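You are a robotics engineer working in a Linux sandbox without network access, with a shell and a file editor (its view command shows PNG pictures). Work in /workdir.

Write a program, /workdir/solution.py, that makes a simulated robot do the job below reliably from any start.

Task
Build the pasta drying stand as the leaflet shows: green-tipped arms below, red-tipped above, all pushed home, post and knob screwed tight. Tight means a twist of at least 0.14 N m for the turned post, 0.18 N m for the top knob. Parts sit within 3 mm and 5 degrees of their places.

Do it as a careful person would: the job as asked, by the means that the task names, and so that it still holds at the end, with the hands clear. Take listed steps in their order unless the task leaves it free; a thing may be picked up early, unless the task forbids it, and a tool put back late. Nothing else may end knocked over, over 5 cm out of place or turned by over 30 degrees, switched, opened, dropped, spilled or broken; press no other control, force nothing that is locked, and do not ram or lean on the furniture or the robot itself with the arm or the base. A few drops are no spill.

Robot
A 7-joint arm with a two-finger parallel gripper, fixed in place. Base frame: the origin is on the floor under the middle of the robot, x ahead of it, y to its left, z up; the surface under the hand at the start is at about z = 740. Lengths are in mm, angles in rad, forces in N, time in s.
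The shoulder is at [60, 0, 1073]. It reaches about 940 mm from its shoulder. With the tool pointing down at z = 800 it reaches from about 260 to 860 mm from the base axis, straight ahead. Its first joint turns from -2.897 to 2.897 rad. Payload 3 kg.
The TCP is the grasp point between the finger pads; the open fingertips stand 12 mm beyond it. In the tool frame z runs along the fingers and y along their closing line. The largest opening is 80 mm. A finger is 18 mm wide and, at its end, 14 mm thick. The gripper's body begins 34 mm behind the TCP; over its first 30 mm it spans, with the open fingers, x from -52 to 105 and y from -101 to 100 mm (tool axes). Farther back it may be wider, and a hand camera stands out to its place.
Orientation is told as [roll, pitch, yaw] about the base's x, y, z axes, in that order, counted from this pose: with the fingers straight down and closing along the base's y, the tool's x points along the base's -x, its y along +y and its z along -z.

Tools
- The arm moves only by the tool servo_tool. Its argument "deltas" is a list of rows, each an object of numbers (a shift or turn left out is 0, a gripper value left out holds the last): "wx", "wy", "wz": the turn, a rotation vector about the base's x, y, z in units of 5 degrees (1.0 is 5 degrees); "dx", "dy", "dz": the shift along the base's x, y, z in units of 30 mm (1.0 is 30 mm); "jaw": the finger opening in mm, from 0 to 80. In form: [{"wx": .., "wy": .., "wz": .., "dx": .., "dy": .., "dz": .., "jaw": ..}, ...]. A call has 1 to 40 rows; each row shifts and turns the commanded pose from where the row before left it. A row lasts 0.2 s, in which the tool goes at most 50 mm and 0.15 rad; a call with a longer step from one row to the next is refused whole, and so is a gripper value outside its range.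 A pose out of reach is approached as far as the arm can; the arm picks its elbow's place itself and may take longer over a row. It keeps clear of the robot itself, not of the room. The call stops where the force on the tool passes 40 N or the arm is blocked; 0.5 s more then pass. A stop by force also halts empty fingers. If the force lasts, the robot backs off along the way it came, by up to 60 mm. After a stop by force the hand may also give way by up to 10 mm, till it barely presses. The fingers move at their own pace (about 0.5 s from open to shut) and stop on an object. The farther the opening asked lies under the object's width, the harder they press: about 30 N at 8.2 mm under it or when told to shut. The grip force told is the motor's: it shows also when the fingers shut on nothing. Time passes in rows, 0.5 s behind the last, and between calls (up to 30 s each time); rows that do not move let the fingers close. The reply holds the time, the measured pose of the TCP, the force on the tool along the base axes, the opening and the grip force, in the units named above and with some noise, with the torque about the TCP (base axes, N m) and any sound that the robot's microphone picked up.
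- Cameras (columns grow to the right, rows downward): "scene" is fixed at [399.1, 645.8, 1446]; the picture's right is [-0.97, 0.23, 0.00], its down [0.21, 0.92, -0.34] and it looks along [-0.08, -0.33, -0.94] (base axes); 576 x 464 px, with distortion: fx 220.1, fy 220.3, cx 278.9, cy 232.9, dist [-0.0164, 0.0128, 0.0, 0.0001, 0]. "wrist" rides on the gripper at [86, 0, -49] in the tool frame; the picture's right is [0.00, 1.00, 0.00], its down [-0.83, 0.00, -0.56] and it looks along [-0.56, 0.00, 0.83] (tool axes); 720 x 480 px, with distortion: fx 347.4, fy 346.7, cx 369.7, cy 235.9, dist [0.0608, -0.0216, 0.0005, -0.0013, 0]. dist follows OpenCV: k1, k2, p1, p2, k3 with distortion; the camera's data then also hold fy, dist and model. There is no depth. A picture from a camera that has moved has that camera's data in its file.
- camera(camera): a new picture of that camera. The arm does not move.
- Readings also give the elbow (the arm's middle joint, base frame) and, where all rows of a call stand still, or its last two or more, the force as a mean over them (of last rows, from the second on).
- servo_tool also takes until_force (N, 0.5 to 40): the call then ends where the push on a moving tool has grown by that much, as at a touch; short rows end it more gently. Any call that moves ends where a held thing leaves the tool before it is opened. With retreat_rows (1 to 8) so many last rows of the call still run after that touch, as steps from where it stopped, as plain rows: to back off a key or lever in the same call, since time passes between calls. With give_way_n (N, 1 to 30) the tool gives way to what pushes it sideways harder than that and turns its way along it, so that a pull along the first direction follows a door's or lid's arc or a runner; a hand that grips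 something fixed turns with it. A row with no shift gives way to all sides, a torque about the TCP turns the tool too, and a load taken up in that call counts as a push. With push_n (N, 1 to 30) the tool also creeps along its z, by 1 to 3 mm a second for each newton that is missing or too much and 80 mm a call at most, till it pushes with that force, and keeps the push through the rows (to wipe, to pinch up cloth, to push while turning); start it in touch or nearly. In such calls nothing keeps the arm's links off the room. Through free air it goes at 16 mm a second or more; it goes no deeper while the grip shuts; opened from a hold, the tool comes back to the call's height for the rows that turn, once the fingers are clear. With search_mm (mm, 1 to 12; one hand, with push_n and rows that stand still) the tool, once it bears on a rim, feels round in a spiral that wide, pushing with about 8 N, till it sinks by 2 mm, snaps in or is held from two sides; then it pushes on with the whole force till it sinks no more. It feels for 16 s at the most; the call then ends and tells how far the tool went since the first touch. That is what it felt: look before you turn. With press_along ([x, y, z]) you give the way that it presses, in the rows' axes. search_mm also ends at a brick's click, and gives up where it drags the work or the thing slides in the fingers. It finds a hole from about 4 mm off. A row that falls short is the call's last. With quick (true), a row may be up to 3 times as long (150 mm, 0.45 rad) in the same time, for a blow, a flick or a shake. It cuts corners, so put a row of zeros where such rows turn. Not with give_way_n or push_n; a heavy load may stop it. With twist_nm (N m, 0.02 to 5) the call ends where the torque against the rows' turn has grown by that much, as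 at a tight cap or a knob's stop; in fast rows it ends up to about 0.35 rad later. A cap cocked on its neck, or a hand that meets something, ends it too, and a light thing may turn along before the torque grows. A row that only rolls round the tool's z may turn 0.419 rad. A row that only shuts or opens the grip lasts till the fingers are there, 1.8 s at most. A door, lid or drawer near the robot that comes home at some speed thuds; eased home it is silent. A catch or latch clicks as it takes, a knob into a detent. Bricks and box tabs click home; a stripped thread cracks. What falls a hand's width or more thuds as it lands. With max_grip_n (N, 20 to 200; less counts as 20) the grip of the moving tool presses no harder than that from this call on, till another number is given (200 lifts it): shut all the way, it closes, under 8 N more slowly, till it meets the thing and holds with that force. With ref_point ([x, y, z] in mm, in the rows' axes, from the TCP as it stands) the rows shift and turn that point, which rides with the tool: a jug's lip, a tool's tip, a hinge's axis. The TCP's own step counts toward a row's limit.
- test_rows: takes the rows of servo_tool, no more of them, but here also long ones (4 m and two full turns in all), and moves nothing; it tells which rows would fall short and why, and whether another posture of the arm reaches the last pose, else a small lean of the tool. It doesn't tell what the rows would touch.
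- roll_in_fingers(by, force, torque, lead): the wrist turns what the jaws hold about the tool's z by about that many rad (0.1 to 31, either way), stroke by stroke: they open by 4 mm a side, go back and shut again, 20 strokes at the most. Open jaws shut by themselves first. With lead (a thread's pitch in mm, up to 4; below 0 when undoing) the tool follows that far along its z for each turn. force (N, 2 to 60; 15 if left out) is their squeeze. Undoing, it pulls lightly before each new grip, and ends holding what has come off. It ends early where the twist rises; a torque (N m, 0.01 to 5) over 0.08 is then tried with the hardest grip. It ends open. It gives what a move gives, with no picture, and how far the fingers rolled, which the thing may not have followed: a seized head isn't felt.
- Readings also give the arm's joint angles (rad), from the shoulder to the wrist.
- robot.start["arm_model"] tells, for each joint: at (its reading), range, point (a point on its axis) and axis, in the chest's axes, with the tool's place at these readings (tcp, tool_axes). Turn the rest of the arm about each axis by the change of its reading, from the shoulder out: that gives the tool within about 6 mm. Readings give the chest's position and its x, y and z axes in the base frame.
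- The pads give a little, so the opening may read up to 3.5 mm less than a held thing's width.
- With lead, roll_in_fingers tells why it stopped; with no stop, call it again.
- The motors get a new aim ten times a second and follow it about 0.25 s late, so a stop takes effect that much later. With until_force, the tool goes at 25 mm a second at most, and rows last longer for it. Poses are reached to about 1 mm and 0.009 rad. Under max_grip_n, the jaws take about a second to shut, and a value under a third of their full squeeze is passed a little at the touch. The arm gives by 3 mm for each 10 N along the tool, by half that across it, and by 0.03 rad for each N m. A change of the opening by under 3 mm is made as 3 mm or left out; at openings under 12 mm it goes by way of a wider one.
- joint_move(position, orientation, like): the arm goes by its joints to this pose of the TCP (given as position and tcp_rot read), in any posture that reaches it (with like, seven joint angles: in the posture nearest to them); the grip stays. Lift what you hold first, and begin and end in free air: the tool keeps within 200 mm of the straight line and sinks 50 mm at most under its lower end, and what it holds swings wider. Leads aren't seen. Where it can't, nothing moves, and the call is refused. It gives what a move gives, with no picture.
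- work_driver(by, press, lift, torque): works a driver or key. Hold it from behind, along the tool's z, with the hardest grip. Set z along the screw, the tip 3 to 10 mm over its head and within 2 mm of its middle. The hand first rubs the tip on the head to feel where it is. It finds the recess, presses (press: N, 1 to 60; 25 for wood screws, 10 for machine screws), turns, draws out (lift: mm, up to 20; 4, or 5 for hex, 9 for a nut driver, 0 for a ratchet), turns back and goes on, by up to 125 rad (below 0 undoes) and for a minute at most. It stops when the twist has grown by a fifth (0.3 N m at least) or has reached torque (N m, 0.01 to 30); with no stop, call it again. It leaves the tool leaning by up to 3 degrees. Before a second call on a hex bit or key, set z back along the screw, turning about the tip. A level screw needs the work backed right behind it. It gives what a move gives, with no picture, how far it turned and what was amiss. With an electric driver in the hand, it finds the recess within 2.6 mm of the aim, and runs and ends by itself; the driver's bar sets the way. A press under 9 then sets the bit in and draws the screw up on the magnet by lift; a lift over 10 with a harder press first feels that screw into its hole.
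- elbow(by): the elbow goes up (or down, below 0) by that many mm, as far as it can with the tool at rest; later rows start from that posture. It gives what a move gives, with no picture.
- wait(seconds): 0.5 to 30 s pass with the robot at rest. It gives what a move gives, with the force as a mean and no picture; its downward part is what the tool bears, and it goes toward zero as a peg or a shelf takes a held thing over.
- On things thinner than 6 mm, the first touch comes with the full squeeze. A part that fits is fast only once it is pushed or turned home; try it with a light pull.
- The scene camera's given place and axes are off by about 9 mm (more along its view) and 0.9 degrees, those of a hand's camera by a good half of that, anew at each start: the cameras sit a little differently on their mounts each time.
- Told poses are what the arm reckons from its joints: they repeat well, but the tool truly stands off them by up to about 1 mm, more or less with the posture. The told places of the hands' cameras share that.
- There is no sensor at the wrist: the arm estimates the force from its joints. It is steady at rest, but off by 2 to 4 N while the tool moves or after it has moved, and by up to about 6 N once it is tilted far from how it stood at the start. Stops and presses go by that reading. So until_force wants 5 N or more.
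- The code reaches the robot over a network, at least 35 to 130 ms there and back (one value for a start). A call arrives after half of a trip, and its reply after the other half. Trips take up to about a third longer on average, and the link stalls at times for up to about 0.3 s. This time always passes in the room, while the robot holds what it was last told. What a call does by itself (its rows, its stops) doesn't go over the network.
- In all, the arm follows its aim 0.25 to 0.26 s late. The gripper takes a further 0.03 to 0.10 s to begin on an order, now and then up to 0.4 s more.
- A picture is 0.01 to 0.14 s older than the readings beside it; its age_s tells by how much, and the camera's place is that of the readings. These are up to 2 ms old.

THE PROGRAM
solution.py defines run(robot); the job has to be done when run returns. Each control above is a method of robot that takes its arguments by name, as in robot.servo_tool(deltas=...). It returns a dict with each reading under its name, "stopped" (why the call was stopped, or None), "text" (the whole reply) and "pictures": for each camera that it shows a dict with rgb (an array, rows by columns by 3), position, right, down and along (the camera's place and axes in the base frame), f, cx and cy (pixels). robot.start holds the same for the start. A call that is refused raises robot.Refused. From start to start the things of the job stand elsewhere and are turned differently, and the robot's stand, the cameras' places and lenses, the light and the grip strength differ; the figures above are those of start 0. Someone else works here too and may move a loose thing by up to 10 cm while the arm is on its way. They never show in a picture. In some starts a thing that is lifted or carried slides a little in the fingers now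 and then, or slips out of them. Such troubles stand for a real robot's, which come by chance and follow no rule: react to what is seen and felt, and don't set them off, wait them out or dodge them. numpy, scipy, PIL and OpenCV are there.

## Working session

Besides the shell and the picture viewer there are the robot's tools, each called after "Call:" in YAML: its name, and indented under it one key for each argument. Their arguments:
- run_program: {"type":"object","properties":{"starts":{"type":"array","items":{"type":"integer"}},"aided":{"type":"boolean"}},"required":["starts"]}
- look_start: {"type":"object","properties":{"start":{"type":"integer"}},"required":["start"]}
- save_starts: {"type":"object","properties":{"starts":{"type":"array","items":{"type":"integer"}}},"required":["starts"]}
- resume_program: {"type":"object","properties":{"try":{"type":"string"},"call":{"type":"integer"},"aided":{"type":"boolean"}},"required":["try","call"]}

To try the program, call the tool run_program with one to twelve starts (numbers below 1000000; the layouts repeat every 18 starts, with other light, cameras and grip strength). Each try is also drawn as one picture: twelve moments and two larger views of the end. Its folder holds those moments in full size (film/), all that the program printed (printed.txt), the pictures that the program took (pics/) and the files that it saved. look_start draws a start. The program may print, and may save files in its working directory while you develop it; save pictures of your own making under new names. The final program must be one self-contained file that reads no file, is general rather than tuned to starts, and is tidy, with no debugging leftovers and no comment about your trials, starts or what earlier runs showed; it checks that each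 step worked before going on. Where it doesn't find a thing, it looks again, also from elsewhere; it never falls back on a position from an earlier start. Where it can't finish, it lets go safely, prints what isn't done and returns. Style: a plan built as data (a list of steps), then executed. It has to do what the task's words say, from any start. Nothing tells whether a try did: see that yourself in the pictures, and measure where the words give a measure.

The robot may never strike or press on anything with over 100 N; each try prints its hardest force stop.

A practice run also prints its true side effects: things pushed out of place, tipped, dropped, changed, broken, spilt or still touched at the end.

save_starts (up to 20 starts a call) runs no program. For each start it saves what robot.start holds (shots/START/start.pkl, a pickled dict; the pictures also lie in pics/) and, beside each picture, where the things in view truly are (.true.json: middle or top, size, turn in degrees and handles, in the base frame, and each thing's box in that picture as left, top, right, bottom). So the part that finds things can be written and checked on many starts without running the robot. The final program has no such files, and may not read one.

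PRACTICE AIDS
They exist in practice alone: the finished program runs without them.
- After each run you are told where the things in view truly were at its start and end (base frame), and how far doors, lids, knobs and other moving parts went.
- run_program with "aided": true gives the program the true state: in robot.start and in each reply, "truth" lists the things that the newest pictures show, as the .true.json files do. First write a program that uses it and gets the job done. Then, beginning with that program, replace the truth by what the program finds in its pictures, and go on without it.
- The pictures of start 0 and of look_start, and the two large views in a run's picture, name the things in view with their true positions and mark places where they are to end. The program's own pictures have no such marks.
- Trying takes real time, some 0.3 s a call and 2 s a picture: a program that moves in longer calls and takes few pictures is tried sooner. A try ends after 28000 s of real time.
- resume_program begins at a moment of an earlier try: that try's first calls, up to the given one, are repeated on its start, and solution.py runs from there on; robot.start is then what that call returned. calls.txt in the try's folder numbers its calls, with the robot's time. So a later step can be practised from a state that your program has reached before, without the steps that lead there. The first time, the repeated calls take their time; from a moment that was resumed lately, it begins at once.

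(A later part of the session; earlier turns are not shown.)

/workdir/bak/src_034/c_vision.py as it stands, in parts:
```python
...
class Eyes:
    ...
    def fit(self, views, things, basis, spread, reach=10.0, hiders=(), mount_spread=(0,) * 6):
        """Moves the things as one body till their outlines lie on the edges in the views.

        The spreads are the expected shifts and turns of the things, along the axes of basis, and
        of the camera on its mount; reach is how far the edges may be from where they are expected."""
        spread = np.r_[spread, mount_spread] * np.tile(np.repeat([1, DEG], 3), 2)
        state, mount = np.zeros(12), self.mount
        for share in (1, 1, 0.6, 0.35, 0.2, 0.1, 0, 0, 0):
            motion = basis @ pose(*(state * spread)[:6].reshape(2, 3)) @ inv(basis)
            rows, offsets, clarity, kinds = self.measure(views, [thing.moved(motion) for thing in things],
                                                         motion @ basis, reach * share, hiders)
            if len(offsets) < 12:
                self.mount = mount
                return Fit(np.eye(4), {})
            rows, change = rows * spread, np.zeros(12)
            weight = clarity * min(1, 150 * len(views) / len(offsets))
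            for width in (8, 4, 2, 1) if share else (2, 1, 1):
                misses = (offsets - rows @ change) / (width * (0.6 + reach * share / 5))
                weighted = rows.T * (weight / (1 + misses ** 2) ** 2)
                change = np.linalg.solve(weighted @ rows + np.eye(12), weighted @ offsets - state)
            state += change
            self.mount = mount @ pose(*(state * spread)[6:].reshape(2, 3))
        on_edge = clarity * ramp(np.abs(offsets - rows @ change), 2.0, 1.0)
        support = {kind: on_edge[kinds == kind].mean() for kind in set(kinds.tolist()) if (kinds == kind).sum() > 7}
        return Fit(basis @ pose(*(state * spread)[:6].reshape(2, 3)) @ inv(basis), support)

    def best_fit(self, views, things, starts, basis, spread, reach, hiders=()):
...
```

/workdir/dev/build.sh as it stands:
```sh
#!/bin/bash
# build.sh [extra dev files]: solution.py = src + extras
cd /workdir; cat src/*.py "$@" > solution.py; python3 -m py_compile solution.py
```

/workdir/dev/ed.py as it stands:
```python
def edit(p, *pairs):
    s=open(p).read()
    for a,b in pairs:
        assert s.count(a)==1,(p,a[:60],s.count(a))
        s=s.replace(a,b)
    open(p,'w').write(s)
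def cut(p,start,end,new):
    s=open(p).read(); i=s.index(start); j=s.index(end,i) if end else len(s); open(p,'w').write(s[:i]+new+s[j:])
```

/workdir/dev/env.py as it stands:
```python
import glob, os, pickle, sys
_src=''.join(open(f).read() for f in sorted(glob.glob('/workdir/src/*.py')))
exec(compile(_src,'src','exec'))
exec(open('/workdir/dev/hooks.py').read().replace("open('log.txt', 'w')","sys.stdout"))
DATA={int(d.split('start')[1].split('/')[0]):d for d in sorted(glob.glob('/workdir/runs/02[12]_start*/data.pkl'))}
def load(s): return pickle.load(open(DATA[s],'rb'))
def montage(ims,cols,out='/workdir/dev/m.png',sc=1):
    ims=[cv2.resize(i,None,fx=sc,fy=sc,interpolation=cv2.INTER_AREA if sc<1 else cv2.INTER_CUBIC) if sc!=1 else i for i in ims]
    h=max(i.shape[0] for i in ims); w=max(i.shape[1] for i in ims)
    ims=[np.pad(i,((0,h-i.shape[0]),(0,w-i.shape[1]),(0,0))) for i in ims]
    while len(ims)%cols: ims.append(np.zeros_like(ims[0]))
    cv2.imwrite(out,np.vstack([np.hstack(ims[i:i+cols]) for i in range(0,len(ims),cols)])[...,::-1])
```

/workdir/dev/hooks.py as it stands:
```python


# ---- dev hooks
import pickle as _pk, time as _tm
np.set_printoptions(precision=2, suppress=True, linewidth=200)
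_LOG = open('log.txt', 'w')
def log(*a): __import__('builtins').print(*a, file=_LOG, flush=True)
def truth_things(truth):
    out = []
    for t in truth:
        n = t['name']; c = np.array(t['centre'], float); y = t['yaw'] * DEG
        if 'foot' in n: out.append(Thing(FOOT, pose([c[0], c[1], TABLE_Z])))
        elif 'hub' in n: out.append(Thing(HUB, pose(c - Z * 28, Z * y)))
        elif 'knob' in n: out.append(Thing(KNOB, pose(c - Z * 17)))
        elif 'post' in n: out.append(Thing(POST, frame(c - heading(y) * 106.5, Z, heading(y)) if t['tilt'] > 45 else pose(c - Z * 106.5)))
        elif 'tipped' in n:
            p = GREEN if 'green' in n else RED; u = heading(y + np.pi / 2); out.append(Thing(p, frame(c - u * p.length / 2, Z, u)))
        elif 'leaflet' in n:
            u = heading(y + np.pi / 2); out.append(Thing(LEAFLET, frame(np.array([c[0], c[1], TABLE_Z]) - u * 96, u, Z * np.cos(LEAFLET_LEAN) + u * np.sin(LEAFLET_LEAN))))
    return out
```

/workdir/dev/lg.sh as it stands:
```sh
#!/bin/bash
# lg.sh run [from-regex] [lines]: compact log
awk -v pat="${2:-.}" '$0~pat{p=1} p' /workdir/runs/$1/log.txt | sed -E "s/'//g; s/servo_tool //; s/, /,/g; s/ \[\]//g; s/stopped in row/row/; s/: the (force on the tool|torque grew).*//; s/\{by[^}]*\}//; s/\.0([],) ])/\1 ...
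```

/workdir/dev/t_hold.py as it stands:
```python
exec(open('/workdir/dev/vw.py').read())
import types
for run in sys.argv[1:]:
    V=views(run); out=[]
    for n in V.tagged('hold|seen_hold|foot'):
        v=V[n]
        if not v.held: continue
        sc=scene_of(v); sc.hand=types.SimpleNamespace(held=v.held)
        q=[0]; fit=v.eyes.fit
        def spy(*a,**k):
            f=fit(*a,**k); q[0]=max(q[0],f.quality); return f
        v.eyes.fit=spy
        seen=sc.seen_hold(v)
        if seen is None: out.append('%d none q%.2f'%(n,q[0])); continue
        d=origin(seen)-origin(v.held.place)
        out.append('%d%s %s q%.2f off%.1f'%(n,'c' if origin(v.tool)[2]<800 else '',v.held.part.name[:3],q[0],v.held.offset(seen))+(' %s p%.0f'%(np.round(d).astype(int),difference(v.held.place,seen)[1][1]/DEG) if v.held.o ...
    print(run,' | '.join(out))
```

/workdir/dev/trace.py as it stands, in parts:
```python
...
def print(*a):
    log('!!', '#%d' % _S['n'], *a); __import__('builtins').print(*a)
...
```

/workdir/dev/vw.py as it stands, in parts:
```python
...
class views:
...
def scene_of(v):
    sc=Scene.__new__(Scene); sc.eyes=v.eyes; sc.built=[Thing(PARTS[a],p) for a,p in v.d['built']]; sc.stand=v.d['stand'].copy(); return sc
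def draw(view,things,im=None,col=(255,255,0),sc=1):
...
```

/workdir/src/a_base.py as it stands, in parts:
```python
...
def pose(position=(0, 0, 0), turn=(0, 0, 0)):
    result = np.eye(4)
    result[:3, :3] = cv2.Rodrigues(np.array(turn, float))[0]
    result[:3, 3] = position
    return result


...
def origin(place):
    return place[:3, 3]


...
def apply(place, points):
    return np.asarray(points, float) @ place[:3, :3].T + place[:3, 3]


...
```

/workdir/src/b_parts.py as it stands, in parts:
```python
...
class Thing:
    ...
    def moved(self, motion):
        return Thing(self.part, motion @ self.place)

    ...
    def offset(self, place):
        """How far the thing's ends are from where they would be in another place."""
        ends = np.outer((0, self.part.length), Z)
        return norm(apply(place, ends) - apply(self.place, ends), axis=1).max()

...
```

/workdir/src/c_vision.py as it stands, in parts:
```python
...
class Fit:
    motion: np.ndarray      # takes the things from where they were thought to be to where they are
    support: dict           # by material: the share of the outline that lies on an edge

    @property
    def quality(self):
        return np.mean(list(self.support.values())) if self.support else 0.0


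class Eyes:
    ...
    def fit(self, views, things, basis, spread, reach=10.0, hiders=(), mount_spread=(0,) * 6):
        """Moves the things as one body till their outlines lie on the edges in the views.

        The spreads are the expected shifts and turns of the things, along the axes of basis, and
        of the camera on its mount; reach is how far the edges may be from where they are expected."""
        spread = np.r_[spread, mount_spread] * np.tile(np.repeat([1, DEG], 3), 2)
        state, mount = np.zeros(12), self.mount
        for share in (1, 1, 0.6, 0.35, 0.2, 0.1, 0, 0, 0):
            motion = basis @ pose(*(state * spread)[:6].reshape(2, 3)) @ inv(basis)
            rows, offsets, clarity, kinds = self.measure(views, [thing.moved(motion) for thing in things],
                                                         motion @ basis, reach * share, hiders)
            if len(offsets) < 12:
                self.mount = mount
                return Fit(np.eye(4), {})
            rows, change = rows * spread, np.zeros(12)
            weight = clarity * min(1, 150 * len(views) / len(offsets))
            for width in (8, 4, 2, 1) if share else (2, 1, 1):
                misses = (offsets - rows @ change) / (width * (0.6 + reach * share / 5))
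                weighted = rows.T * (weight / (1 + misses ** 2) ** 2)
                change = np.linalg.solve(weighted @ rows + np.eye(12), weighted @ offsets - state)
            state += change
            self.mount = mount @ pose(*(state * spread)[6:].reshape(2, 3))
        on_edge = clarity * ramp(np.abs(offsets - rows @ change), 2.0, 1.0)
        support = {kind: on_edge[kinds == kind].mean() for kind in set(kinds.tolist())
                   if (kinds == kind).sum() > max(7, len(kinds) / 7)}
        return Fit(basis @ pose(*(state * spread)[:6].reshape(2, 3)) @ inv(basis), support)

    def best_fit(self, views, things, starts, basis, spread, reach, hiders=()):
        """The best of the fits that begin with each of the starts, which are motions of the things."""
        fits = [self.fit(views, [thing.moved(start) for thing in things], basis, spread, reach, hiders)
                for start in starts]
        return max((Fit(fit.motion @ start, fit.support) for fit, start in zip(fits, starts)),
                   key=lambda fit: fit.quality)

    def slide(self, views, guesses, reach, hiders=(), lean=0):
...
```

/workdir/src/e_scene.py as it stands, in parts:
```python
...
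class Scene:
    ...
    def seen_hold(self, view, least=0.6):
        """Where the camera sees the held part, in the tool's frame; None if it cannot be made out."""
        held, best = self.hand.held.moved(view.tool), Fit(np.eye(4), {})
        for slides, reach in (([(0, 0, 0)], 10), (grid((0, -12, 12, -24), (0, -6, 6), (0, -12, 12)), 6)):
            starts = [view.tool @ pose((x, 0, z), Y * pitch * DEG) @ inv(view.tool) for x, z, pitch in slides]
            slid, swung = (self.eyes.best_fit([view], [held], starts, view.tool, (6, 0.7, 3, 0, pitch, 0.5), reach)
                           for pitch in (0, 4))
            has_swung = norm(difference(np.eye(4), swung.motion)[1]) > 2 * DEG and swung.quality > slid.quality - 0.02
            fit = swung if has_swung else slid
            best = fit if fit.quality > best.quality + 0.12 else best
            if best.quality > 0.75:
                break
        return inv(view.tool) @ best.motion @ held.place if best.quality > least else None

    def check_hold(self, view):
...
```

```bash
cd /workdir && cat > dev/x.py <<'E'
exec(open('/workdir/dev/vw.py').read())
import types
ims=[]
for run,ns in (('034_start5',(447,452,161)),('034_start10',(124,151)),('028_start0',(35,))):
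  V=views(run)
  for n in ns:
    v=V[n]; sc=scene_of(v); sc.hand=types.SimpleNamespace(held=v.held)
    seen=sc.seen_hold(v,0)
    im=draw(v,[v.held.moved(v.tool)]); im=draw(v,[Thing(v.held.part,v.tool@seen)],im,(255,0,255)); ims.append(im)
    f=v.eyes.fit([v],[v.held.moved(v.tool)],v.tool,(6,.7,3,0,0,.5),10); print(n,f.support, origin(v.held.place), origin(seen))
    for t in v.d['truth']:
        if v.held.part.name[:3] in t['name'] and norm(np.array(t['centre'])-origin(v.tool))<60: print('  ',apply(inv(v.tool),t['centre']), v.held.middle, t['tilt'])
montage(ims,2,sc=0.8)
E
timeout 300 python dev/x.py
```

```text
447 {'wood': np.float64(0.17550107777118684), 'red': np.float64(0.9673445719044383)} [-81.94  -0.    -0.1 ] [-81.3   -0.01 -19.32]
   [-17.32   0.36   0.05] [-16.94   0.    -0.1 ] 90
452 {'wood': np.float64(0.24883174806833266), 'red': np.float64(0.871839482170154)} [-81.94  -0.    -0.1 ] [-82.55   0.86 -13.64]
   [-17.17  -0.07   0.57] [-16.94   0.    -0.1 ] 90
161 {'wood': np.float64(0.5093806869350228)} [-0.12 -0.   19.6 ] [-0.12 -0.06 20.18]
   [-0.99  0.16  2.32] [-0.05  0.    2.6 ] 0
124 {'dark': np.float64(0.5922424077802757)} [-0.3  0.  38.2] [ 0.68  0.79 37.83]
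   [0.42 0.84 9.42] [-0.35  0.   10.2 ] 0
151 {'wood': np.float64(0.41508396625290395)} [-0.14  0.   20.3 ] [ 1.96  0.78 19.29]
   [0.51 0.61 2.88] [-0.11  0.    3.3 ] 0
35 {'steel': np.float64(0.6662347390705309), 'wood': np.float64(0.09806857969643695)} [-100.15   -0.      0.1 ] [-122.67   -0.37    0.45]
   [-16.38  -0.03  -6.8 ] [6.35 0.   0.1 ] 1
```

View /workdir/dev/m.png

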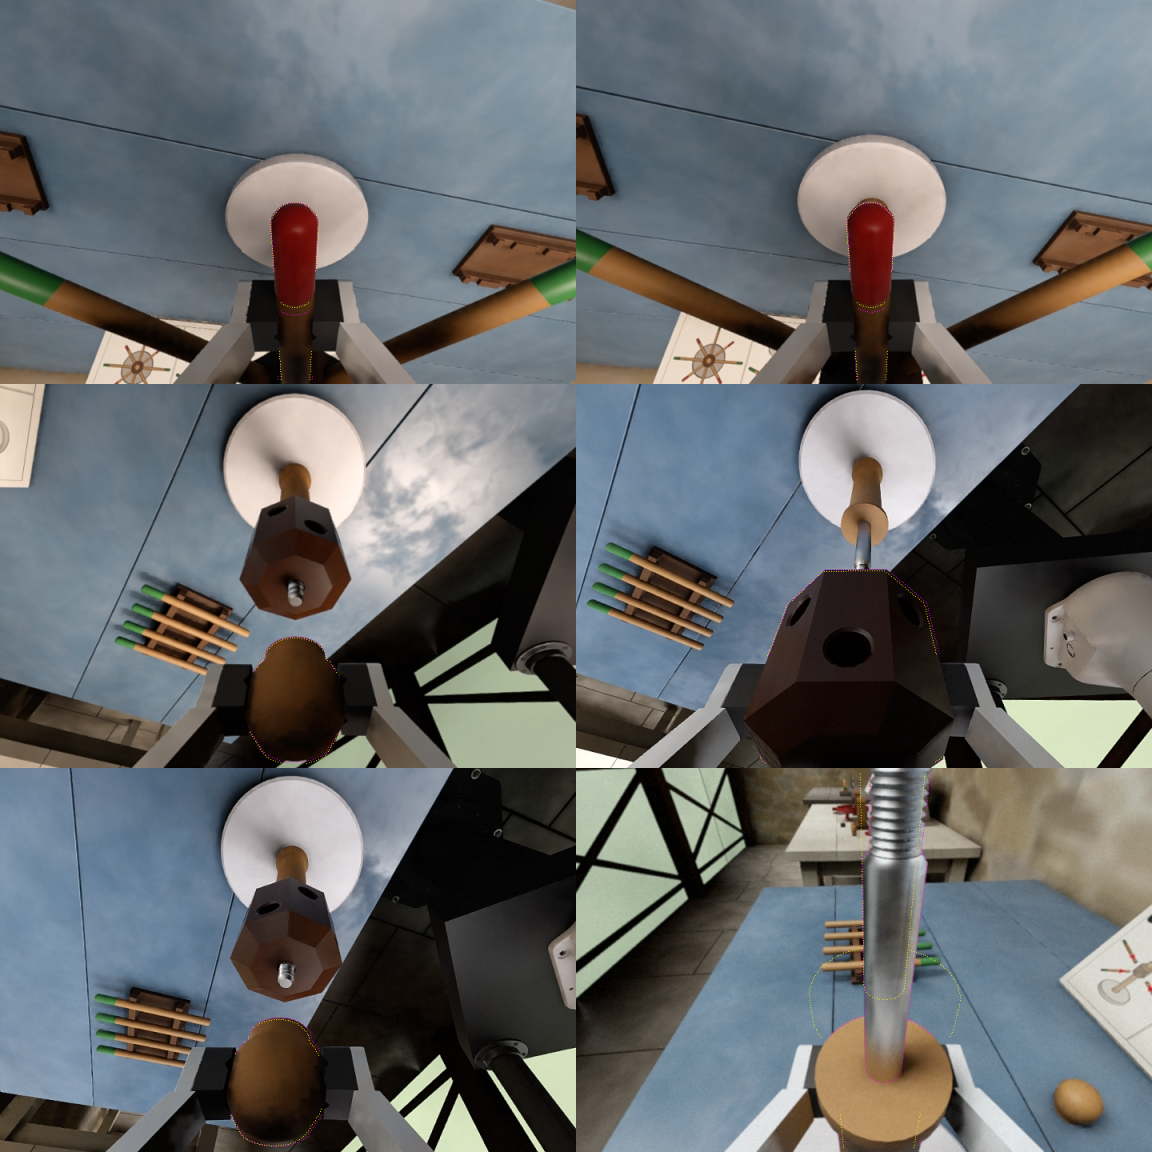

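```bash
cd /workdir && cat > dev/x.py <<'E'
exec(open('/workdir/dev/ed.py').read())
edit('src/c_vision.py',("""        support = {kind: on_edge[kinds == kind].mean() for kind in set(kinds.tolist())
                   if (kinds == kind).sum() > max(7, len(kinds) / 7)}
        return Fit(basis @ pose(*(state * spread)[:6].reshape(2, 3)) @ inv(basis), support)
""","""        support = {kind: on_edge[kinds == kind].mean() for kind in set(kinds.tolist()) if (kinds == kind).sum() > 7}
        return Fit(basis @ pose(*(state * spread)[:6].reshape(2, 3)) @ inv(basis), support, on_edge.mean())
"""),
("""    support: dict           # by material: the share of the outline that lies on an edge
""","""    support: dict           # by material: the share of the outline that lies on an edge
    share: float = 0.0      # the same for the whole outline
"""),
("""        return max((Fit(fit.motion @ start, fit.support) for fit, start in zip(fits, starts)),
                   key=lambda fit: fit.quality)
""","""        return max((Fit(fit.motion @ start, fit.support, fit.share) for fit, start in zip(fits, starts)),
                   key=lambda fit: fit.share)
"""))
edit('src/e_scene.py',("swung.quality > slid.quality - 0.02","swung.share > slid.share - 0.02"),
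("""            best = fit if fit.quality > best.quality + 0.12 else best
            if best.quality > 0.75:
                break
        return inv(view.tool) @ best.motion @ held.place if best.quality > least else None
""","""            best = fit if fit.share > best.share + 0.12 else best
            if best.share > 0.75:
                break
        return inv(view.tool) @ best.motion @ held.place if best.share > least else None
"""))
edit('dev/t_hold.py',("q[0]=max(q[0],f.quality)","q[0]=max(q[0],f.share)"),("        out.append('%d%s %s q%.2f","        if v.held.offset(seen)>2 or q[0]<.7: out.append('%d%s %s q%.2f"))
E
python dev/x.py; timeout 550 python dev/t_hold.py 034_start11 034_start5 034_start10 028_start0 028_start1 028_start9 034_start4 034_start8 2>&1 | tail; cat dev/t_stand.py
```

```text
034_start11 48c pos q0.62 off0.9 | 87 pos q0.92 off8.7 [0 0 9] p3 | 253 kno q0.69 off1.5 | 713 gre q0.91 off3.5 [ 1  0 -3] p-2 | 930 red q0.90 off9.9 [ 1  0 10] p6 | 934 red q0.92 off4.1 [ 0 -2  3] p0 | 956 red q0.88 off14.1 [ 2 -2 14] p9 | 963 red q0.92 off2.1
034_start5 127 hub q0.64 off0.2 | 161 none q0.55
034_start10 124 none q0.59 | 151 none q0.43
028_start0 35 pos q0.92 off24.5 [-23   0   0] p3 | 220 hub q0.79 off3.7 [-2  0  3] p0
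028_start1 134 hub q0.63 off0.7 | 161 none q0.65
028_start9 160 hub q0.69 off0.9
034_start4 
034_start8 124 none q0.26 | 155 kno q0.66 off0.9 | 277 gre q0.78 off3.1 [-2  0  3] p0 | 312 gre q0.73 off2.7 [-1  0  3] p0 | 319 gre q0.70 off0.8 | 334c gre q0.70 off0.8 | 350 gre q0.84 off2.3
exec(open('/workdir/dev/vw.py').read())
for run in sys.argv[1:]:
    V=views(run); out=[]
    for n in V.tagged('gauge'):
        v=V[n]; sc=scene_of(v); hub=[t for t in v.d['truth'] if 'hub' in t['name']][0]
        try: sc.fit_stand([v],10)
        except Setback: out.append('%d fail'%n); continue
        out.append('%d %.1f %.1f'%(n,norm(origin(sc.stand)[:2]-hub['centre'][:2]),wrap(bearing(axis(sc.stand,0))/DEG-hub['yaw'],90)))
    print(run,' | '.join(out))
```

```bash
cd /workdir && dev/build.sh dev/hooks.py dev/trace.py && cp -r src bak/src_035
```

```text
(no output)
```

Call:
run_program:
  starts: [0,10,2,6]
  aided: true

```text
start 0: the program crashed; ended at 888 s after 398 calls; force stops 0; side effects: none; picture: runs/035_start0/film.png
truly, at the start (base frame, mm): marble foot middle [301.0, 513.0, 758.0], turned -36.0 degrees; arm hub middle [581.0, 514.0, 768.0], turned -119.0 degrees; long green-tipped arm middle [51.0, 819.0, 764.0], turned -45.0 degrees; long green-tipped arm middle [81.0, 789.0, 764.0], turned -45.0 degrees; long green-tipped arm middle [110.0, 759.0, 764.0], turned -45.0 degrees; long green-tipped arm middle [140.0, 730.0, 764.0], turned -45.0 degrees; short red-tipped arm middle [518.0, 352.0, 764.0], turned -45.0 degrees; short red-tipped arm middle [547.0, 322.0, 764.0], turned -45.0 degrees; short red-tipped arm middle [577.0, 293.0, 764.0], turned -45.0 degrees; short red-tipped arm middle [607.0, 263.0, 764.0], turned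 -45.0 degrees; turned post middle [117.0, 581.0, 758.0], turned -155.0 degrees; top knob middle [386.0, 687.0, 757.0], turned 18.0 degrees
truly, at the end (base frame, mm): marble foot middle [281.0, 526.0, 758.0], turned -35.0 degrees; arm hub middle [281.0, 526.0, 935.0], turned -84.0 degrees; long green-tipped arm middle [271.0, 618.0, 920.0], turned 7.0 degrees; long green-tipped arm middle [189.0, 516.0, 920.0], turned 96.0 degrees; long green-tipped arm middle [373.0, 536.0, 921.0], turned -84.0 degrees; long green-tipped arm middle [291.0, 432.0, 920.0], turned -174.0 degrees; short red-tipped arm middle [231.0, 512.0, 768.0], turned 34.0 degrees; short red-tipped arm middle [547.0, 322.0, 764.0], turned -45.0 degrees; short red-tipped arm middle [577.0, 293.0, 764.0], turned -45.0 degrees; short red-tipped arm middle [607.0, 263.0, 764.0], turned -45.0 degrees; turned post middle [281.0, 526.0, 869.0], turned -50.0 degrees; top knob middle [281.0, 526.0, 980.0], turned -45.0 degrees; leaflet middle [552.0, 791.0, 873.0], turned -48.0 degrees
Traceback (most recent call last):
  File "solution.py", line 1434, in insert
    self.feed(hole, 7)
    ~~~~~~~~~^^^^^^^^^
  File "solution.py", line 1403, in feed
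    if not hand.follow(aims, swing=0.1):
           ~~~~~~~~~~~^^^^^^^^^^^^^^^^^
  File "solution.py", line 733, in follow
    self.check_hold()
    ~~~~~~~~~~~~~~~^^
  File "solution.py", line 719, in check_hold
    raise Setback(f"the {name} slipped out of the fingers")
<run_path>.Setback: the red-tipped arm slipped out of the fingers

During handling of the above exception, another exception occurred:

Traceback (most recent call last):
  File "solution.py", line 1695, in run
    try: _run(_Robot(robot))
         ~~~~^^^^^^^^^^^^^^^
  File "solution.py", line 1562, in run
    undone = list(itertools.dropwhile(lambda step: carry_out(job, step, troubles), PLAN))
  File "solution.py", line 1562, in <lambda>
    undone = list(itertools.dropwhile(lambda step: carry_out(job, step, troubles), PLAN))
                                                   ~~~~~~~~~^^^^^^^^^^^^^^^^^^^^^
  File "solution.py", line 1684, in carry_out
    return _carry(job, step, troubles)
  File "solution.py", line 1553, in carry_out
    step.action(job, *step.arguments)
    ~~~~~~~~~~~^^^^^^^^^^^^^^^^^^^^^^
  File "solution.py", line 1490, in add_arms
    self.insert(part)
    ~~~~~~~~~~~^^^^^^
  File "solution.py", line 1437, in insert
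    self.feed(hole, -12)
    ~~~~~~~~~^^^^^^^^^^^
  File "solution.py", line 1398, in feed
    line, point = axis(self.scene.stand @ hole), origin(hand.aim @ hand.held.place)
                                                                   ^^^^^^^^^^^^^^^
AttributeError: 'NoneType' object has no attribute 'place'

start 10: the program ran to its end; ended at 1153 s after 605 calls; force stops 0; side effects: none; picture: runs/035_start10/film.png
truly, at the start (base frame, mm): marble foot middle [327.0, 364.0, 758.0], turned -35.0 degrees; arm hub middle [382.0, 542.0, 768.0], turned -57.0 degrees; long green-tipped arm middle [122.0, 748.0, 764.0], turned -45.0 degrees; long green-tipped arm middle [151.0, 718.0, 764.0], turned -45.0 degrees; long green-tipped arm middle [181.0, 689.0, 764.0], turned -45.0 degrees; long green-tipped arm middle [211.0, 659.0, 764.0], turned -45.0 degrees; short red-tipped arm middle [588.0, 281.0, 764.0], turned -45.0 degrees; short red-tipped arm middle [618.0, 252.0, 764.0], turned -45.0 degrees; short red-tipped arm middle [648.0, 222.0, 764.0], turned -45.0 degrees; short red-tipped arm middle [677.0, 192.0, 764.0], turned -45.0 degrees; turned post middle [313.0, 588.0, 758.0], turned -132.0 degrees; top knob middle [550.0, 355.0, 757.0], turned 43.0 degrees
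truly, at the end (base frame, mm): marble foot middle [319.0, 376.0, 758.0], turned -52.0 degrees; arm hub middle [319.0, 376.0, 935.0], turned -67.0 degrees; long green-tipped arm middle [284.0, 461.0, 921.0], turned 22.0 degrees; long green-tipped arm middle [404.0, 412.0, 921.0], turned -67.0 degrees; long green-tipped arm middle [234.0, 340.0, 920.0], turned 113.0 degrees; long green-tipped arm middle [355.0, 291.0, 921.0], turned -157.0 degrees; short red-tipped arm middle [252.0, 405.0, 943.0], turned 66.0 degrees; short red-tipped arm middle [347.0, 443.0, 943.0], turned -23.0 degrees; short red-tipped arm middle [292.0, 308.0, 943.0], turned 159.0 degrees; short red-tipped arm middle [387.0, 349.0, 943.0], turned -111.0 degrees; turned post middle [319.0, 376.0, 869.0], turned 79.0 degrees; top knob middle [319.0, 376.0, 980.0], turned 31.0 degrees
The stand is built.

start 2: the program ran to its end; ended at 1435 s after 722 calls; force stops 0; side effects: none; picture: runs/035_start2/film.png
truly, at the start (base frame, mm): marble foot middle [470.0, 500.0, 758.0], turned -43.0 degrees; arm hub middle [393.0, 333.0, 768.0], turned 11.0 degrees; long green-tipped arm middle [51.0, 819.0, 764.0], turned -45.0 degrees; long green-tipped arm middle [81.0, 789.0, 764.0], turned -45.0 degrees; long green-tipped arm middle [110.0, 759.0, 764.0], turned -45.0 degrees; long green-tipped arm middle [140.0, 730.0, 764.0], turned -45.0 degrees; short red-tipped arm middle [518.0, 352.0, 764.0], turned -45.0 degrees; short red-tipped arm middle [547.0, 322.0, 764.0], turned -45.0 degrees; short red-tipped arm middle [577.0, 293.0, 764.0], turned -45.0 degrees; short red-tipped arm middle [607.0, 263.0, 764.0], turned -45.0 degrees; turned post middle [280.0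, 413.0, 758.0], turned 4.0 degrees; top knob middle [353.0, 601.0, 757.0], turned -153.0 degrees
truly, at the end (base frame, mm): marble foot middle [301.0, 543.0, 758.0], turned -49.0 degrees; arm hub middle [301.0, 543.0, 935.0], turned -58.0 degrees; long green-tipped arm middle [252.0, 621.0, 919.0], turned 33.0 degrees; long green-tipped arm middle [223.0, 493.0, 918.0], turned 122.0 degrees; long green-tipped arm middle [380.0, 591.0, 921.0], turned -58.0 degrees; long green-tipped arm middle [350.0, 464.0, 920.0], turned -148.0 degrees; short red-tipped arm middle [230.0, 559.0, 943.0], turned 77.0 degrees; short red-tipped arm middle [317.0, 613.0, 943.0], turned -13.0 degrees; short red-tipped arm middle [285.0, 472.0, 943.0], turned 167.0 degrees; short red-tipped arm middle [372.0, 526.0, 943.0], turned -103.0 degrees; turned post middle [301.0, 543.0, 869.0], turned 153.0 degrees; top knob middle [301.0, 543.0, 980.0], turned 172.0 degrees; leaflet middle [564.0, 700.0, 873.0], turned -45.0 degrees
Setback in 'slide the hub onto the pin': the hub did not find its place
Setback in 'slide the hub onto the pin': the hub did not find its place
Setback in 'slide the hub onto the pin': the hub did not find its place
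Setback in 'slide the hub onto the pin': the hub slipped out of the fingers
The stand is built.

start 6: the program ran to its end; ended at 1203 s after 585 calls; force stops 0; side effects: none; picture: runs/035_start6/film.png
truly, at the start (base frame, mm): marble foot middle [283.0, 510.0, 758.0], turned -45.0 degrees; arm hub middle [357.0, 684.0, 768.0], turned -9.0 degrees; long green-tipped arm middle [-20.0, 819.0, 764.0], turned -45.0 degrees; long green-tipped arm middle [10.0, 789.0, 764.0], turned -45.0 degrees; long green-tipped arm middle [39.0, 759.0, 764.0], turned -45.0 degrees; long green-tipped arm middle [69.0, 730.0, 764.0], turned -45.0 degrees; short red-tipped arm middle [447.0, 352.0, 764.0], turned -45.0 degrees; short red-tipped arm middle [477.0, 323.0, 764.0], turned -45.0 degrees; short red-tipped arm middle [506.0, 293.0, 764.0], turned -45.0 degrees; short red-tipped arm middle [536.0, 263.0, 764.0], turned -45.0 degrees; turned post middle [132.0, 630.0, 758.0], turned -86.0 degrees; top knob middle [208.0, 739.0, 757.0], turned -95.0 degrees
truly, at the end (base frame, mm): marble foot middle [234.0, 549.0, 758.0], turned -48.0 degrees; arm hub middle [234.0, 549.0, 935.0], turned 5.0 degrees; long green-tipped arm middle [226.0, 641.0, 920.0], turned 5.0 degrees; long green-tipped arm middle [141.0, 541.0, 919.0], turned 95.0 degrees; long green-tipped arm middle [326.0, 557.0, 918.0], turned -85.0 degrees; long green-tipped arm middle [243.0, 457.0, 921.0], turned -174.0 degrees; short red-tipped arm middle [179.0, 598.0, 943.0], turned 47.0 degrees; short red-tipped arm middle [280.0, 605.0, 943.0], turned -39.0 degrees; short red-tipped arm middle [187.0, 492.0, 943.0], turned 141.0 degrees; short red-tipped arm middle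 [291.0, 503.0, 943.0], turned -128.0 degrees; turned post middle [234.0, 549.0, 869.0], turned 163.0 degrees; top knob middle [234.0, 549.0, 980.0], turned -118.0 degrees
Setback in 'push red-tipped arm 3 home': the arm missed its hole
The stand is built.
```

```bash
cd /workdir && dev/lg.sh 035_start0 '== push red-tipped arm 1' 30; echo; dev/lg.sh 035_start2 '== slide the hub' 60
```

```text
== push red 1 home #377 t 853.4
 hover #380 red-t [-82,0,0] lean [0,0,-1] open 26
 locate #381 red-t {wo:0.95,re:0.93} moved [1.2,0.4,0] err [0.1,0.3,0] yaw 0 tilt 90.0/90
 hold #387 {wo:0.94,re:0.9} end [-82.1,-0,-0.5] seen [-81.5,-0.1,-0.3] pitch -0 err [0.1,0.5,-0.4] yaw -0.1 tilt 90.0/90 gap 10.9 29.8
 hold #395 {wo:0.68,re:0.98} end [-82.1,-0,-0.5] seen [-91.6,0,14.2] pitch -0 err [0.1,-0.7,-0.1] yaw -0.3 tilt 90.1/89 gap 9.9 30.3
 foot #395 {br:1.0} shift [-0.3,-0.1] err [-0.1,0.2,0] tilt 0.0/0 F [-0.5,-0.2,0]
 #398 {} p [191.6,599,958.3] F [-0.9,-0.7,-0.3] T [0.13,-0.12,0.19] gap 0 row 8:the held thing left th [heard:thud]
Traceback (most recent call last):
 File "solution.py",line 1434,in insert
 self.feed(hole,7)
 ~~~~~~~~~^^^^^^^^^
 File "solution.py",line 1403,in feed
 if not hand.follow(aims,swing=0.1):
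 ~~~~~~~~~~~^^^^^^^^^^^^^^^^^
 File "solution.py",line 733,in follow
 self.check_hold()
 ~~~~~~~~~~~~~~~^^
 File "solution.py",line 719,in check_hold
 raise Setback(f"the {name} slipped out of the fingers")
<run_path>.Setback:the red slipped out of the fingers

During handling of the above exception,another exception occurred:

Traceback (most recent call last):
 File "solution.py",line 1695,in run
 try:_run(_Robot(robot))
 ~~~~^^^^^^^^^^^^^^^
 File "solution.py",line 1562,in run
 undone = list(itertools.dropwhile(lambda step:carry_out(job,step,troubles),PLAN))
 File "solution.py",line 1562,in <lambda>

== slide the hub onto the pin #114 t 278.8
 hover #116 hub [-0,-0,38] lean [0,0,-1] open 80
 locate #117 hub {da:0.7} moved [0.9,-0.9,0] err [0.1,-0.6,0] yaw -0.5 tilt 0.0/0
 hold #132 {da:0.63} end [0,0,38.3] seen [-3,-0.8,42.9] pitch -2.2 err [-1,0.8,-4.4] yaw -0.3 tilt 2.3/0 gap 57.6 33.1
 foot #132 {br:0.93} shift [-0.2,0.1] err [-1.1,0.1,0] tilt 0.0/0 F [-0.1,-0.7,-0.5]
 #136 {until_force:6} p [470.6,503.1,945.4] F [0.5,-0.4,1.6] T [0.05,-0.05,0.1] gap 57.6 row 7
!! #138 Setback in slide the hub onto the pin:the hub did not find its place
 sweep [(39,0.46),(71,0.41),(102,0.29),(8,0.27)]
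 stand 3 {wo:0.95,br:0.99,st:0.91} [470.4,502.9] err [-0.6,-0.1,-0.5] tilt 0.0/0
 inspect  foot -46 post-foot -157 knob-post 50 hub -4.0
 survey:foot [-0.6,-0.1,0]; gree [-0.8,0.1,0] yaw -0.3; gree [-0.3,0.2,0] yaw -0.4; gree [-0.3,-0.3,0] yaw -0.4; gree [-0.2,0,0] yaw -0.0; red- [-0.9,0.4,0] yaw -0.3; red
 hold #157 {da:0.96} end [0,0,42.9] seen [0,0.3,39.6] pitch -0 err [0.1,-0,-1.7] yaw -0 tilt 0.1/0 gap 57.6 32.5
 foot #157 {br:0.99} shift [-0.6,0.4] err [-1.2,0.3,0] tilt 0.0/0 F [-1.4,-1.5,0.5]
 #165 {until_force:6} p [470.3,502.9,945.4] F [0,-1.4,1.9] T [0.12,0.01,0.05] gap 57.6 row 7
!! #167 Setback in slide the hub onto the pin:the hub did not find its place
 sweep [(59,0.62),(91,0.43),(28,0.46)]
 stand 3 {wo:0.96,br:0.99,st:0.79} [470.3,502.9] err [-0.7,-0.1,-0.5] tilt 0.0/0
 inspect  foot -46 post-foot -157 knob-post 50 hub 10.0
 survey:foot [-0.7,-0.1,0]; gree [-0.4,-0.6,0] yaw 0.0; gree [-0.7,-0.1,0] yaw -0.1; gree [-0.4,-0.6,0] yaw -0.2; gree [-0,0.1,0] yaw -0.2; red- [-1.4,-0.1,0] yaw -0.0; r
 hover #189 hub [-0,0,38] lean [0,0,-1] open 80
 locate #190 hub {da:0.67} moved [0.5,-0.5,0] err [0.6,0.3,0] yaw 0.7 tilt 0.0/0
 hold #202 {da:0.62} end [0.1,0,38.4] seen [-2.6,-0.8,43.4] pitch -2.1 err [-1.1,0.8,-5] yaw -0.4 tilt 2.4/0 gap 57.6 33.2
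 foot #202 {br:0.97} shift [-0.6,0.2] err [-1.2,0.1,0] tilt 0.0/0 F [-0.5,-0.4,-0.4]
 #206 {until_force:6} p [470.5,503.3,945.7] F [0,-1.3,1.2] T [0.19,0.1,0.24] gap 57.6 row 7
!! #208 Setback in slide the hub onto the pin:the hub did not find its place
 sweep [(51,0.65),(82,0.45),(19,0.4)]
 stand 3 {wo:0.97,br:0.99,st:0.82} [470.3,503.2] err [-0.7,0.2,-0.5] tilt 0.0/0
 inspect  foot -46 post-foot -157 knob-post 50 hub 10.0
 survey:foot [-0.7,0.2,0]; gree [-0.3,-0.3,0] yaw -0.0; gree [-0.7,-0.1,0] yaw -0.2; gree [-0,0.6,0] yaw -0.0; gree [-1,0.5,0] yaw -0.4; red- [-0.3,-0,0] yaw 0.1; red- [-
 hover #229 hub [-0,0,38] lean [0,0,-1] open 80
 locate #230 hub {da:0.66} moved [1,-1,0] err [0.4,0.1,0] yaw -44.6 tilt 0.0/0
 #242 {} p [391.5,329.3,1093.9] F [-1.6,-0.8,-0.2] T [0.17,-0.04,0.14] gap 0 row 7:the held thing left th [heard:thud]
!! #242 Setback in slide the hub onto the pin:the hub slipped out of the fingers
 sweep [(39,0.55),(71,0.52),(102,0.38),(8,0.33)]
 stand 3 {wo:0.95,br:1,st:0.81} [470.4,503] err [-0.6,0,-0.5] tilt 0.0/0
 inspect  foot -46 post-foot -157 knob-post 50 hub -74.0
 examine #264 hub {da:0.68} [379.2,382.6,769] err [-0.8,0.6,0] yaw -16 tilt 90.0/90
 survey:foot [-0.6,0,0]; gree [-0.7,-0.5,0] yaw -0.1; gree [-0,0.7,0] yaw -0.2; gree [-0.3,0.2,0] yaw -0.1; gree [-0.7,0.5,0] yaw -0.1; red- [-1.7,-0.5,0] yaw -0.1; red- 
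 hover #266 hub [-38,0,0] lean [0,0,-1] open 80
 locate #267 hub {da:0.58} moved [-0.4,1.5,0] err [-1.1,2.1,0] yaw -16 tilt 90.0/90
 hold #277 {da:1.0} end [-38.4,0,0.4] seen [-39.9,0.2,1.9] pitch -0 err [-1.9,2.1,2.2] yaw -0.2 tilt 0.2/0 gap 58 33.1
 #282 {until_force:6} p [470.5,502.9,948.4] F [0.8,2.1,7.1] T [-0.31,-0.24,0.34] gap 58 row 4
 stand 3 {da:0.89,wo:0.96,br:1,st:0.63} [470.2,503] err [0.2,-0,0] yaw 0.4 tilt 0.0/0
 inspect [5,3.9,5] foot -46 post-foot -157 knob-post 50 hub -54.0
 top hub {da:0.89} over seat -0.6 err [0.2,-0,0] yaw 0.4 tilt 0.0/0
== set the knob on the pin #295 t 573.7
 hover #297 knob [0,0,20] lean [0,0,-1] open 55
 locate #298 knob {wo:0.72} moved [0.8,0,0] err [0.1,0.1,0] tilt 0.0/0
 hold #309 {wo:0.66} end [-0.4,0,19.9] seen [0.7,0.2,20.5] pitch -0 err [0.7,-0.5,-0.4] tilt 0.2/0 gap 30.8 32.9
 foot #309 {br:1.0} shift [-0.2,0.2] err [-1.1,0.2,0] tilt 0.0/0 F [-0.1,0.6,0]
 #314 {until_force:6} p [470.7,503,990.5] F [-0.5,-0.7,-0.4] T [0.2,0.04,0.15] gap 30.8 row 5
 stand 3 {da:0.84,wo:0.83,br:1.0} [470.2,503] err [0.2,0,0] yaw 1.2 tilt 0.0/0
 inspect [5.1,3.7,5] foot -46 post-foot -157 knob-post 40 hub -54.0
 top knob {wo:0.82} over seat 7.1 err [-0.8,0,0] tilt 0.0/0
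== screw the knob down #324 t 616.0
 foot #326 {br:1.0} shift [0.2,0.3] err [-0.6,0.4,0] tilt 0.0/0 F [-1,-0.8,-0.2]
 #333 roll_in_fingers  p [471,503.2,989.4] F [-1.1,-2,-0.2] T [0.23,-0.16,0.19] gap 48 [rolled:10.001] 
 #334 roll_in_fingers  p [470.7,503,987.9] F [-0.9,-1.6,-0.7] T [0.1,-0.05,0.1] gap 48 [rolled:10.001] 
 #335 roll_in_fingers  p [470.6,502.8,985.5] F [0.1,-0.3,-0.4] T [0.21,-0.04,0.08] gap 48 [rolled:10.001] 
 #336 roll_in_fingers  p [470.5,502.7,984.3] F [0.4,0.9,-1] T [0.1,0.2,0.19] gap 48 [rolled:7.679] the twist at the wrist rose to the torqu
```

```bash
cd /workdir && dev/lg.sh 035_start6 '== push red-tipped arm 3' 26; for s in 0 2 6 10; do echo "-- $s"; grep -h "twist #" runs/035_start$s/log.txt | awk '{printf "%s ", $3}'; echo; grep -h "gauge" runs/035_start$s/log.txt | sed -E 's/.*gap (-?[0-9.]+) err.*true gap (\S+) z (\S+).*post-foot (\S+) knob-post (\S+).*/\1|\2|\4|\5/' | tr '\n' ' '; echo; grep -h "inspect" runs/035_start$s/log.txt | sed -E 's/.*post-foot (\S+) knob-post (\S+).*/\1|\2/' | tr '\n' ' '; echo;  done
```

```text
== push red 3 home #434 t 954.5
 hover #436 red-t [-82,0,0] lean [0,0,-1] open 26
 locate #437 red-t {wo:0.94,re:0.91} moved [0.2,1.3,0] err [-0.2,-0.1,0] yaw -0 tilt 90.0/90
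 hold #447 {wo:0.58,re:0.93} end [-82.5,0,-0.1] seen [-81.4,-0.5,0.1] pitch -0 err [0.1,1.3,-0.1] yaw 0 tilt 90.0/90 gap 11.1 29.5
 hold #454 {wo:0.25,re:0.93} end [-82.5,0,-0.1] seen [-83.5,-0.7,1.1] pitch -0 err [1.1,0.3,-0.2] yaw -0.6 tilt 90.2/88 gap 11.1 29.1
 foot #454 {br:0.99} shift [0.1,0.6] err [0.5,-0.7,0] tilt 0.0/0 F [0.4,-0.2,2.1]
 hold #458 {wo:0,re:0.98} end [-82.5,0,-0.1] seen [-81.1,-0.5,1.3] pitch 0 err [0.2,-0.7,-1.4] yaw -0.2 tilt 90.2/91 gap 11.1 28.9
 foot #458 {br:0.87} shift [3.5,2] err [1.9,1.3,-3] tilt 0.0/2 F [-2.5,-4,3]
 x arm_gap #458 {br:0.87}
!! #461 Setback in push red 3 home:the arm missed its hole
 sweep [(61,0.65),(93,0.36),(30,0.42)]
 stand 3 {re:0.22,wo:0.66,gr:0.66} [233.5,548.4] err [0.5,-0.6,0] yaw 1.3 tilt 0.0/0
 inspect [3,4.2,4] foot -48 post-foot -149 knob-post 81 hub 4.0
 survey:foot [-0.5,-0.6,0]; red- [-0.9,-1,0] yaw 0.1 leaflet [436,705,740] 43 true [504,770,873]
 hold #478 {re:0.78} end [-82.5,0,-0.1] seen [-81.6,-0.4,8.6] pitch 4.2 err [0.1,-0.2,-0.8] yaw -0.5 tilt 86.0/85 gap 10.8 29.3
 foot #478 {br:0.99} shift [0.3,0.1] err [-0.2,-0.5,0] tilt 0.0/0 F [0.7,0.4,3.1]
 hold #482 {wo:0,re:0.94} end [-81.6,0,8.6] seen [-81.3,-0.4,8.5] pitch 0 err [-0.3,-0.9,-0.9] yaw -0.4 tilt 90.2/90 gap 10.8 29.5
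 foot #482 {br:0.98} shift [-0.2,0] err [-0.4,-0.5,0] tilt 0.0/0 F [0.5,-0.5,0.9]
 arm_gap 9.6
 stand 1 {re:0.65,wo:0.84,gr:0.81} [233.8,548.5] err [0.8,-0.5,0] yaw 1.4 tilt 0.0/0
 gauge #489 {wo:0.78,re:1.0} gap -0.2 err [0,-0.3,-0.4] yaw 0 tilt 92.1/92 true gap -0.5 z 943 foot -48 post-foot -149 knob-post 81 hub 4.0
== push red 4 home #489 t 1050.0
 hover #490 red-t [-82,0,0] lean [0,0,-1] open 26
 locate #491 red-t {wo:0.94,re:0.92} moved [0.7,1.1,0] err [-0.2,0.1,0] yaw 0 tilt 90.0/90
 hold #501 {wo:0.75,re:0.96} end [-81.3,-0,0.2] seen [-80.6,0.1,0.6] pitch -0 err [0.1,1.1,-0.3] yaw 0.2 tilt 90.0/90 gap 11.1 29.3
 hold #508 {wo:0.83,re:0.84} end [-81.3,-0,0.2] seen [-81.2,0.1,0.9] pitch -0 err [0.9,-0.9,-0.6] yaw 0.5 tilt 90.0/90 gap 11.1 28.8
-- 0
0.32 0.49 0.50 0.39 
1.0|2.3|-14|5 -1.4|0.3|-15|5 -1.0|-0.6|-14|5 -0.6|-0.6|-14|5 
-14|68 0|54 -14|69 -14|69 -14|79 -9|9 -14|5 -14|5 
-- 2
0.23 0.36 0.36 0.39 0.56 0.42 
-0.6|0.0|-157|27 -1.1|-0.6|-157|27 -0.6|-0.8|-157|27 -0.8|0.2|-157|28 -1.2|-1.0|-157|28 -1.4|-1.0|-157|28 -1.2|-0.2|-157|28 -1.3|-0.6|-158|28 -0.6|-0.0|-158|19 -1.4|-0.6|-158|19 -0.3|-0.4|-158|19 -0.5|-0.9|-158|19 -1.3|-0.2|-158|19 -1.6|-1.2|-158|19 -1.2|-0.2|-158|19 -1.4|0.0|-158|19 
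-157|47 -142|35 -157|50 -157|50 -157|50 -157|50 -157|50 -157|50 -157|40 -156|30 -157|27 -157|27 -158|19 
-- 6
0.42 0.39 0.51 0.32 0.48 0.34 
-0.8|-0.6|-150|82 -1.4|-0.7|-150|82 -0.0|-0.7|-150|82 -0.9|-0.8|-149|81 -0.2|-0.7|-150|82 -0.6|-0.1|-149|81 -0.2|-0.5|-149|81 -0.6|-0.5|-150|82 -0.7|-0.6|-149|79 -1.1|-0.7|-149|79 0.2|0.3|-149|79 -0.5|-0.7|-149|79 0.5|0.7|-149|79 -0.7|-0.5|-149|79 -0.0|0.9|-149|79 -0.1|0.2|-149|79 
-149|99 -135|85 -150|100 -150|100 -150|90 -136|86 -150|81 -150|81 -149|81 -149|79 
-- 10
0.47 0.61 0.65 0.62 0.48 0.49 
-1.0|-0.6|131|-47 -1.1|-0.6|131|-47 -1.6|-0.6|131|-47 -1.5|-0.2|131|-47 -0.4|0.5|131|-47 -0.6|0.2|130|-46 0.5|0.0|131|-47 -0.6|-1.0|131|-47 -0.8|-0.7|131|-48 -1.3|-0.7|131|-48 -1.5|-0.7|131|-48 -1.5|-1.1|131|-48 -0.5|0.0|131|-48 -0.1|-0.4|131|-48 0.4|0.2|131|-48 -0.1|0.2|131|-48 
131|-53 148|-70 131|-52 131|-52 131|-33 134|-30 131|-47 131|-48 
```

```bash
cd /workdir && dev/lg.sh 035_start2 '== tighten the knob' 14; dev/lg.sh 035_start2 '== check that the post' 9; dev/lg.sh 035_start10 '== tighten the knob' 10;  dev/lg.sh 035_start10 '== tighten the post' 10
```

```text
== tighten the knob #344 t 822.6
 foot #346 {br:1.0} shift [-0.6,0.4] err [-1.4,0.4,0] tilt 0.0/0 F [-1.1,-1.1,0.7]
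 twist #358 0.36
 twist #368 0.39
 stand 3 {da:0.86,wo:0.86,br:1.0} [470.2,502.8] err [0.2,-0.2,0] yaw 0.6 tilt 0.0/0
 inspect [5,3.8,4.9] foot -46 post-foot -157 knob-post 27 hub -54.0
== make room round the stand #376 t 864.4
 foot #378 {br:0.99} shift [-0.5,0.6] err [-1.3,0.5,0] tilt 0.0/0 F [0.2,-1,-0.6]
 stand 3 {da:0.76,wo:0.87,br:0.99} [299.3,542.4] err [0.3,0.4,0] yaw -0.1 tilt 0.0/0
 inspect [4.8,3.9,5] foot -46 post-foot -157 knob-post 27 hub -54.0
== push green 1 home #398 t 900.7
 hover #400 green [-86,0,0] lean [0,0,-1] open 26
 locate #401 green {wo:0.97,gr:0.96} moved [0.6,0.3,0] err [-0.1,-0.1,0] yaw -0.1 tilt 90.0/90
 hold #411 {wo:0.91,gr:0.99} end [-85.6,0,0.6] seen [-84.7,0.3,0.6] pitch 0 err [1.1,1.2,0] yaw -0 tilt 90.2/90 gap 10.8 33.6
== check that the post and the knob are still tight #660 t 1340.6
 foot #662 {br:0.89} shift [0,-0.2] err [-0.5,-0,0] tilt 0.0/0 F [0.5,-0.5,1.3]
 twist #677 0.56
 twist #685 0.42
 stand 3 {re:0.61,wo:0.74,gr:0.42} [301.2,542.5] err [0.2,-0.5,0] yaw 0.1 tilt 0.0/0
 inspect [2.3,1.4,2.7] foot -49 post-foot -158 knob-post 19 hub -58.0
== check that all the arms are still home #693 t 1382.6
 stand 1 {re:0.46,wo:0.73,gr:0.67} [301.1,542.3] err [0.1,-0.7,0] yaw -0.2 tilt 0.0/0
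 gauge #696 {wo:0.97,gr:1.0} gap -0.6 err [-0.3,-0.2,-0.6] yaw -0.3 tilt 91.1/91 true gap -0 z 920 foot -49 post-foot -158 knob-post 19 hub -58.0
== tighten the knob #196 t 570.5
 foot #198 {br:0.99} shift [-0.8,1.1] err [-1.3,2.1,0] tilt 0.0/0 F [-1.1,1,0]
 twist #209 0.65
 twist #219 0.62
 stand 3 {br:0.99,da:0.8,wo:0.83} [324.6,369.6] err [-0.4,0.6,0] yaw 44.3 tilt 0.0/0
 inspect [4.1,3.7,4.5] foot -43 post-foot 131 knob-post -47 hub -58.0
== make room round the stand #227 t 610.9
== push green 1 home #227 t 610.9
 hover #228 green [-86,0,0] lean [0,0,-1] open 26
 locate #229 green {gr:0.97,wo:0.97} moved [-0.3,0.2,0] err [-0.6,0.6,0] yaw -0.1 tilt 90.0/90
== tighten the post #73 t 222.0
 foot #78 {br:0.98} shift [3.5,-0.6] err [3.1,0.5,0] tilt 0.0/0 F [-6.5,1.1,-1.5]
 twist #90 0.47
 twist #97 0.61
 stand 3 {br:0.99,st:0.8,wo:0.97} [326.3,366.2] err [-0.7,0.2,-0.5] tilt 0.0/0
 inspect  foot -36 post-foot 131 knob-post -52 hub -57.0
== slide the hub onto the pin #105 t 264.4
 hover #107 hub [0,0,38] lean [0,0,-1] open 80
 locate #108 hub {da:0.7} moved [-0.5,-0.4,0] err [-0.9,-0,0] yaw 44.6 tilt 0.0/0
 hold #122 {da:0.54} none
```

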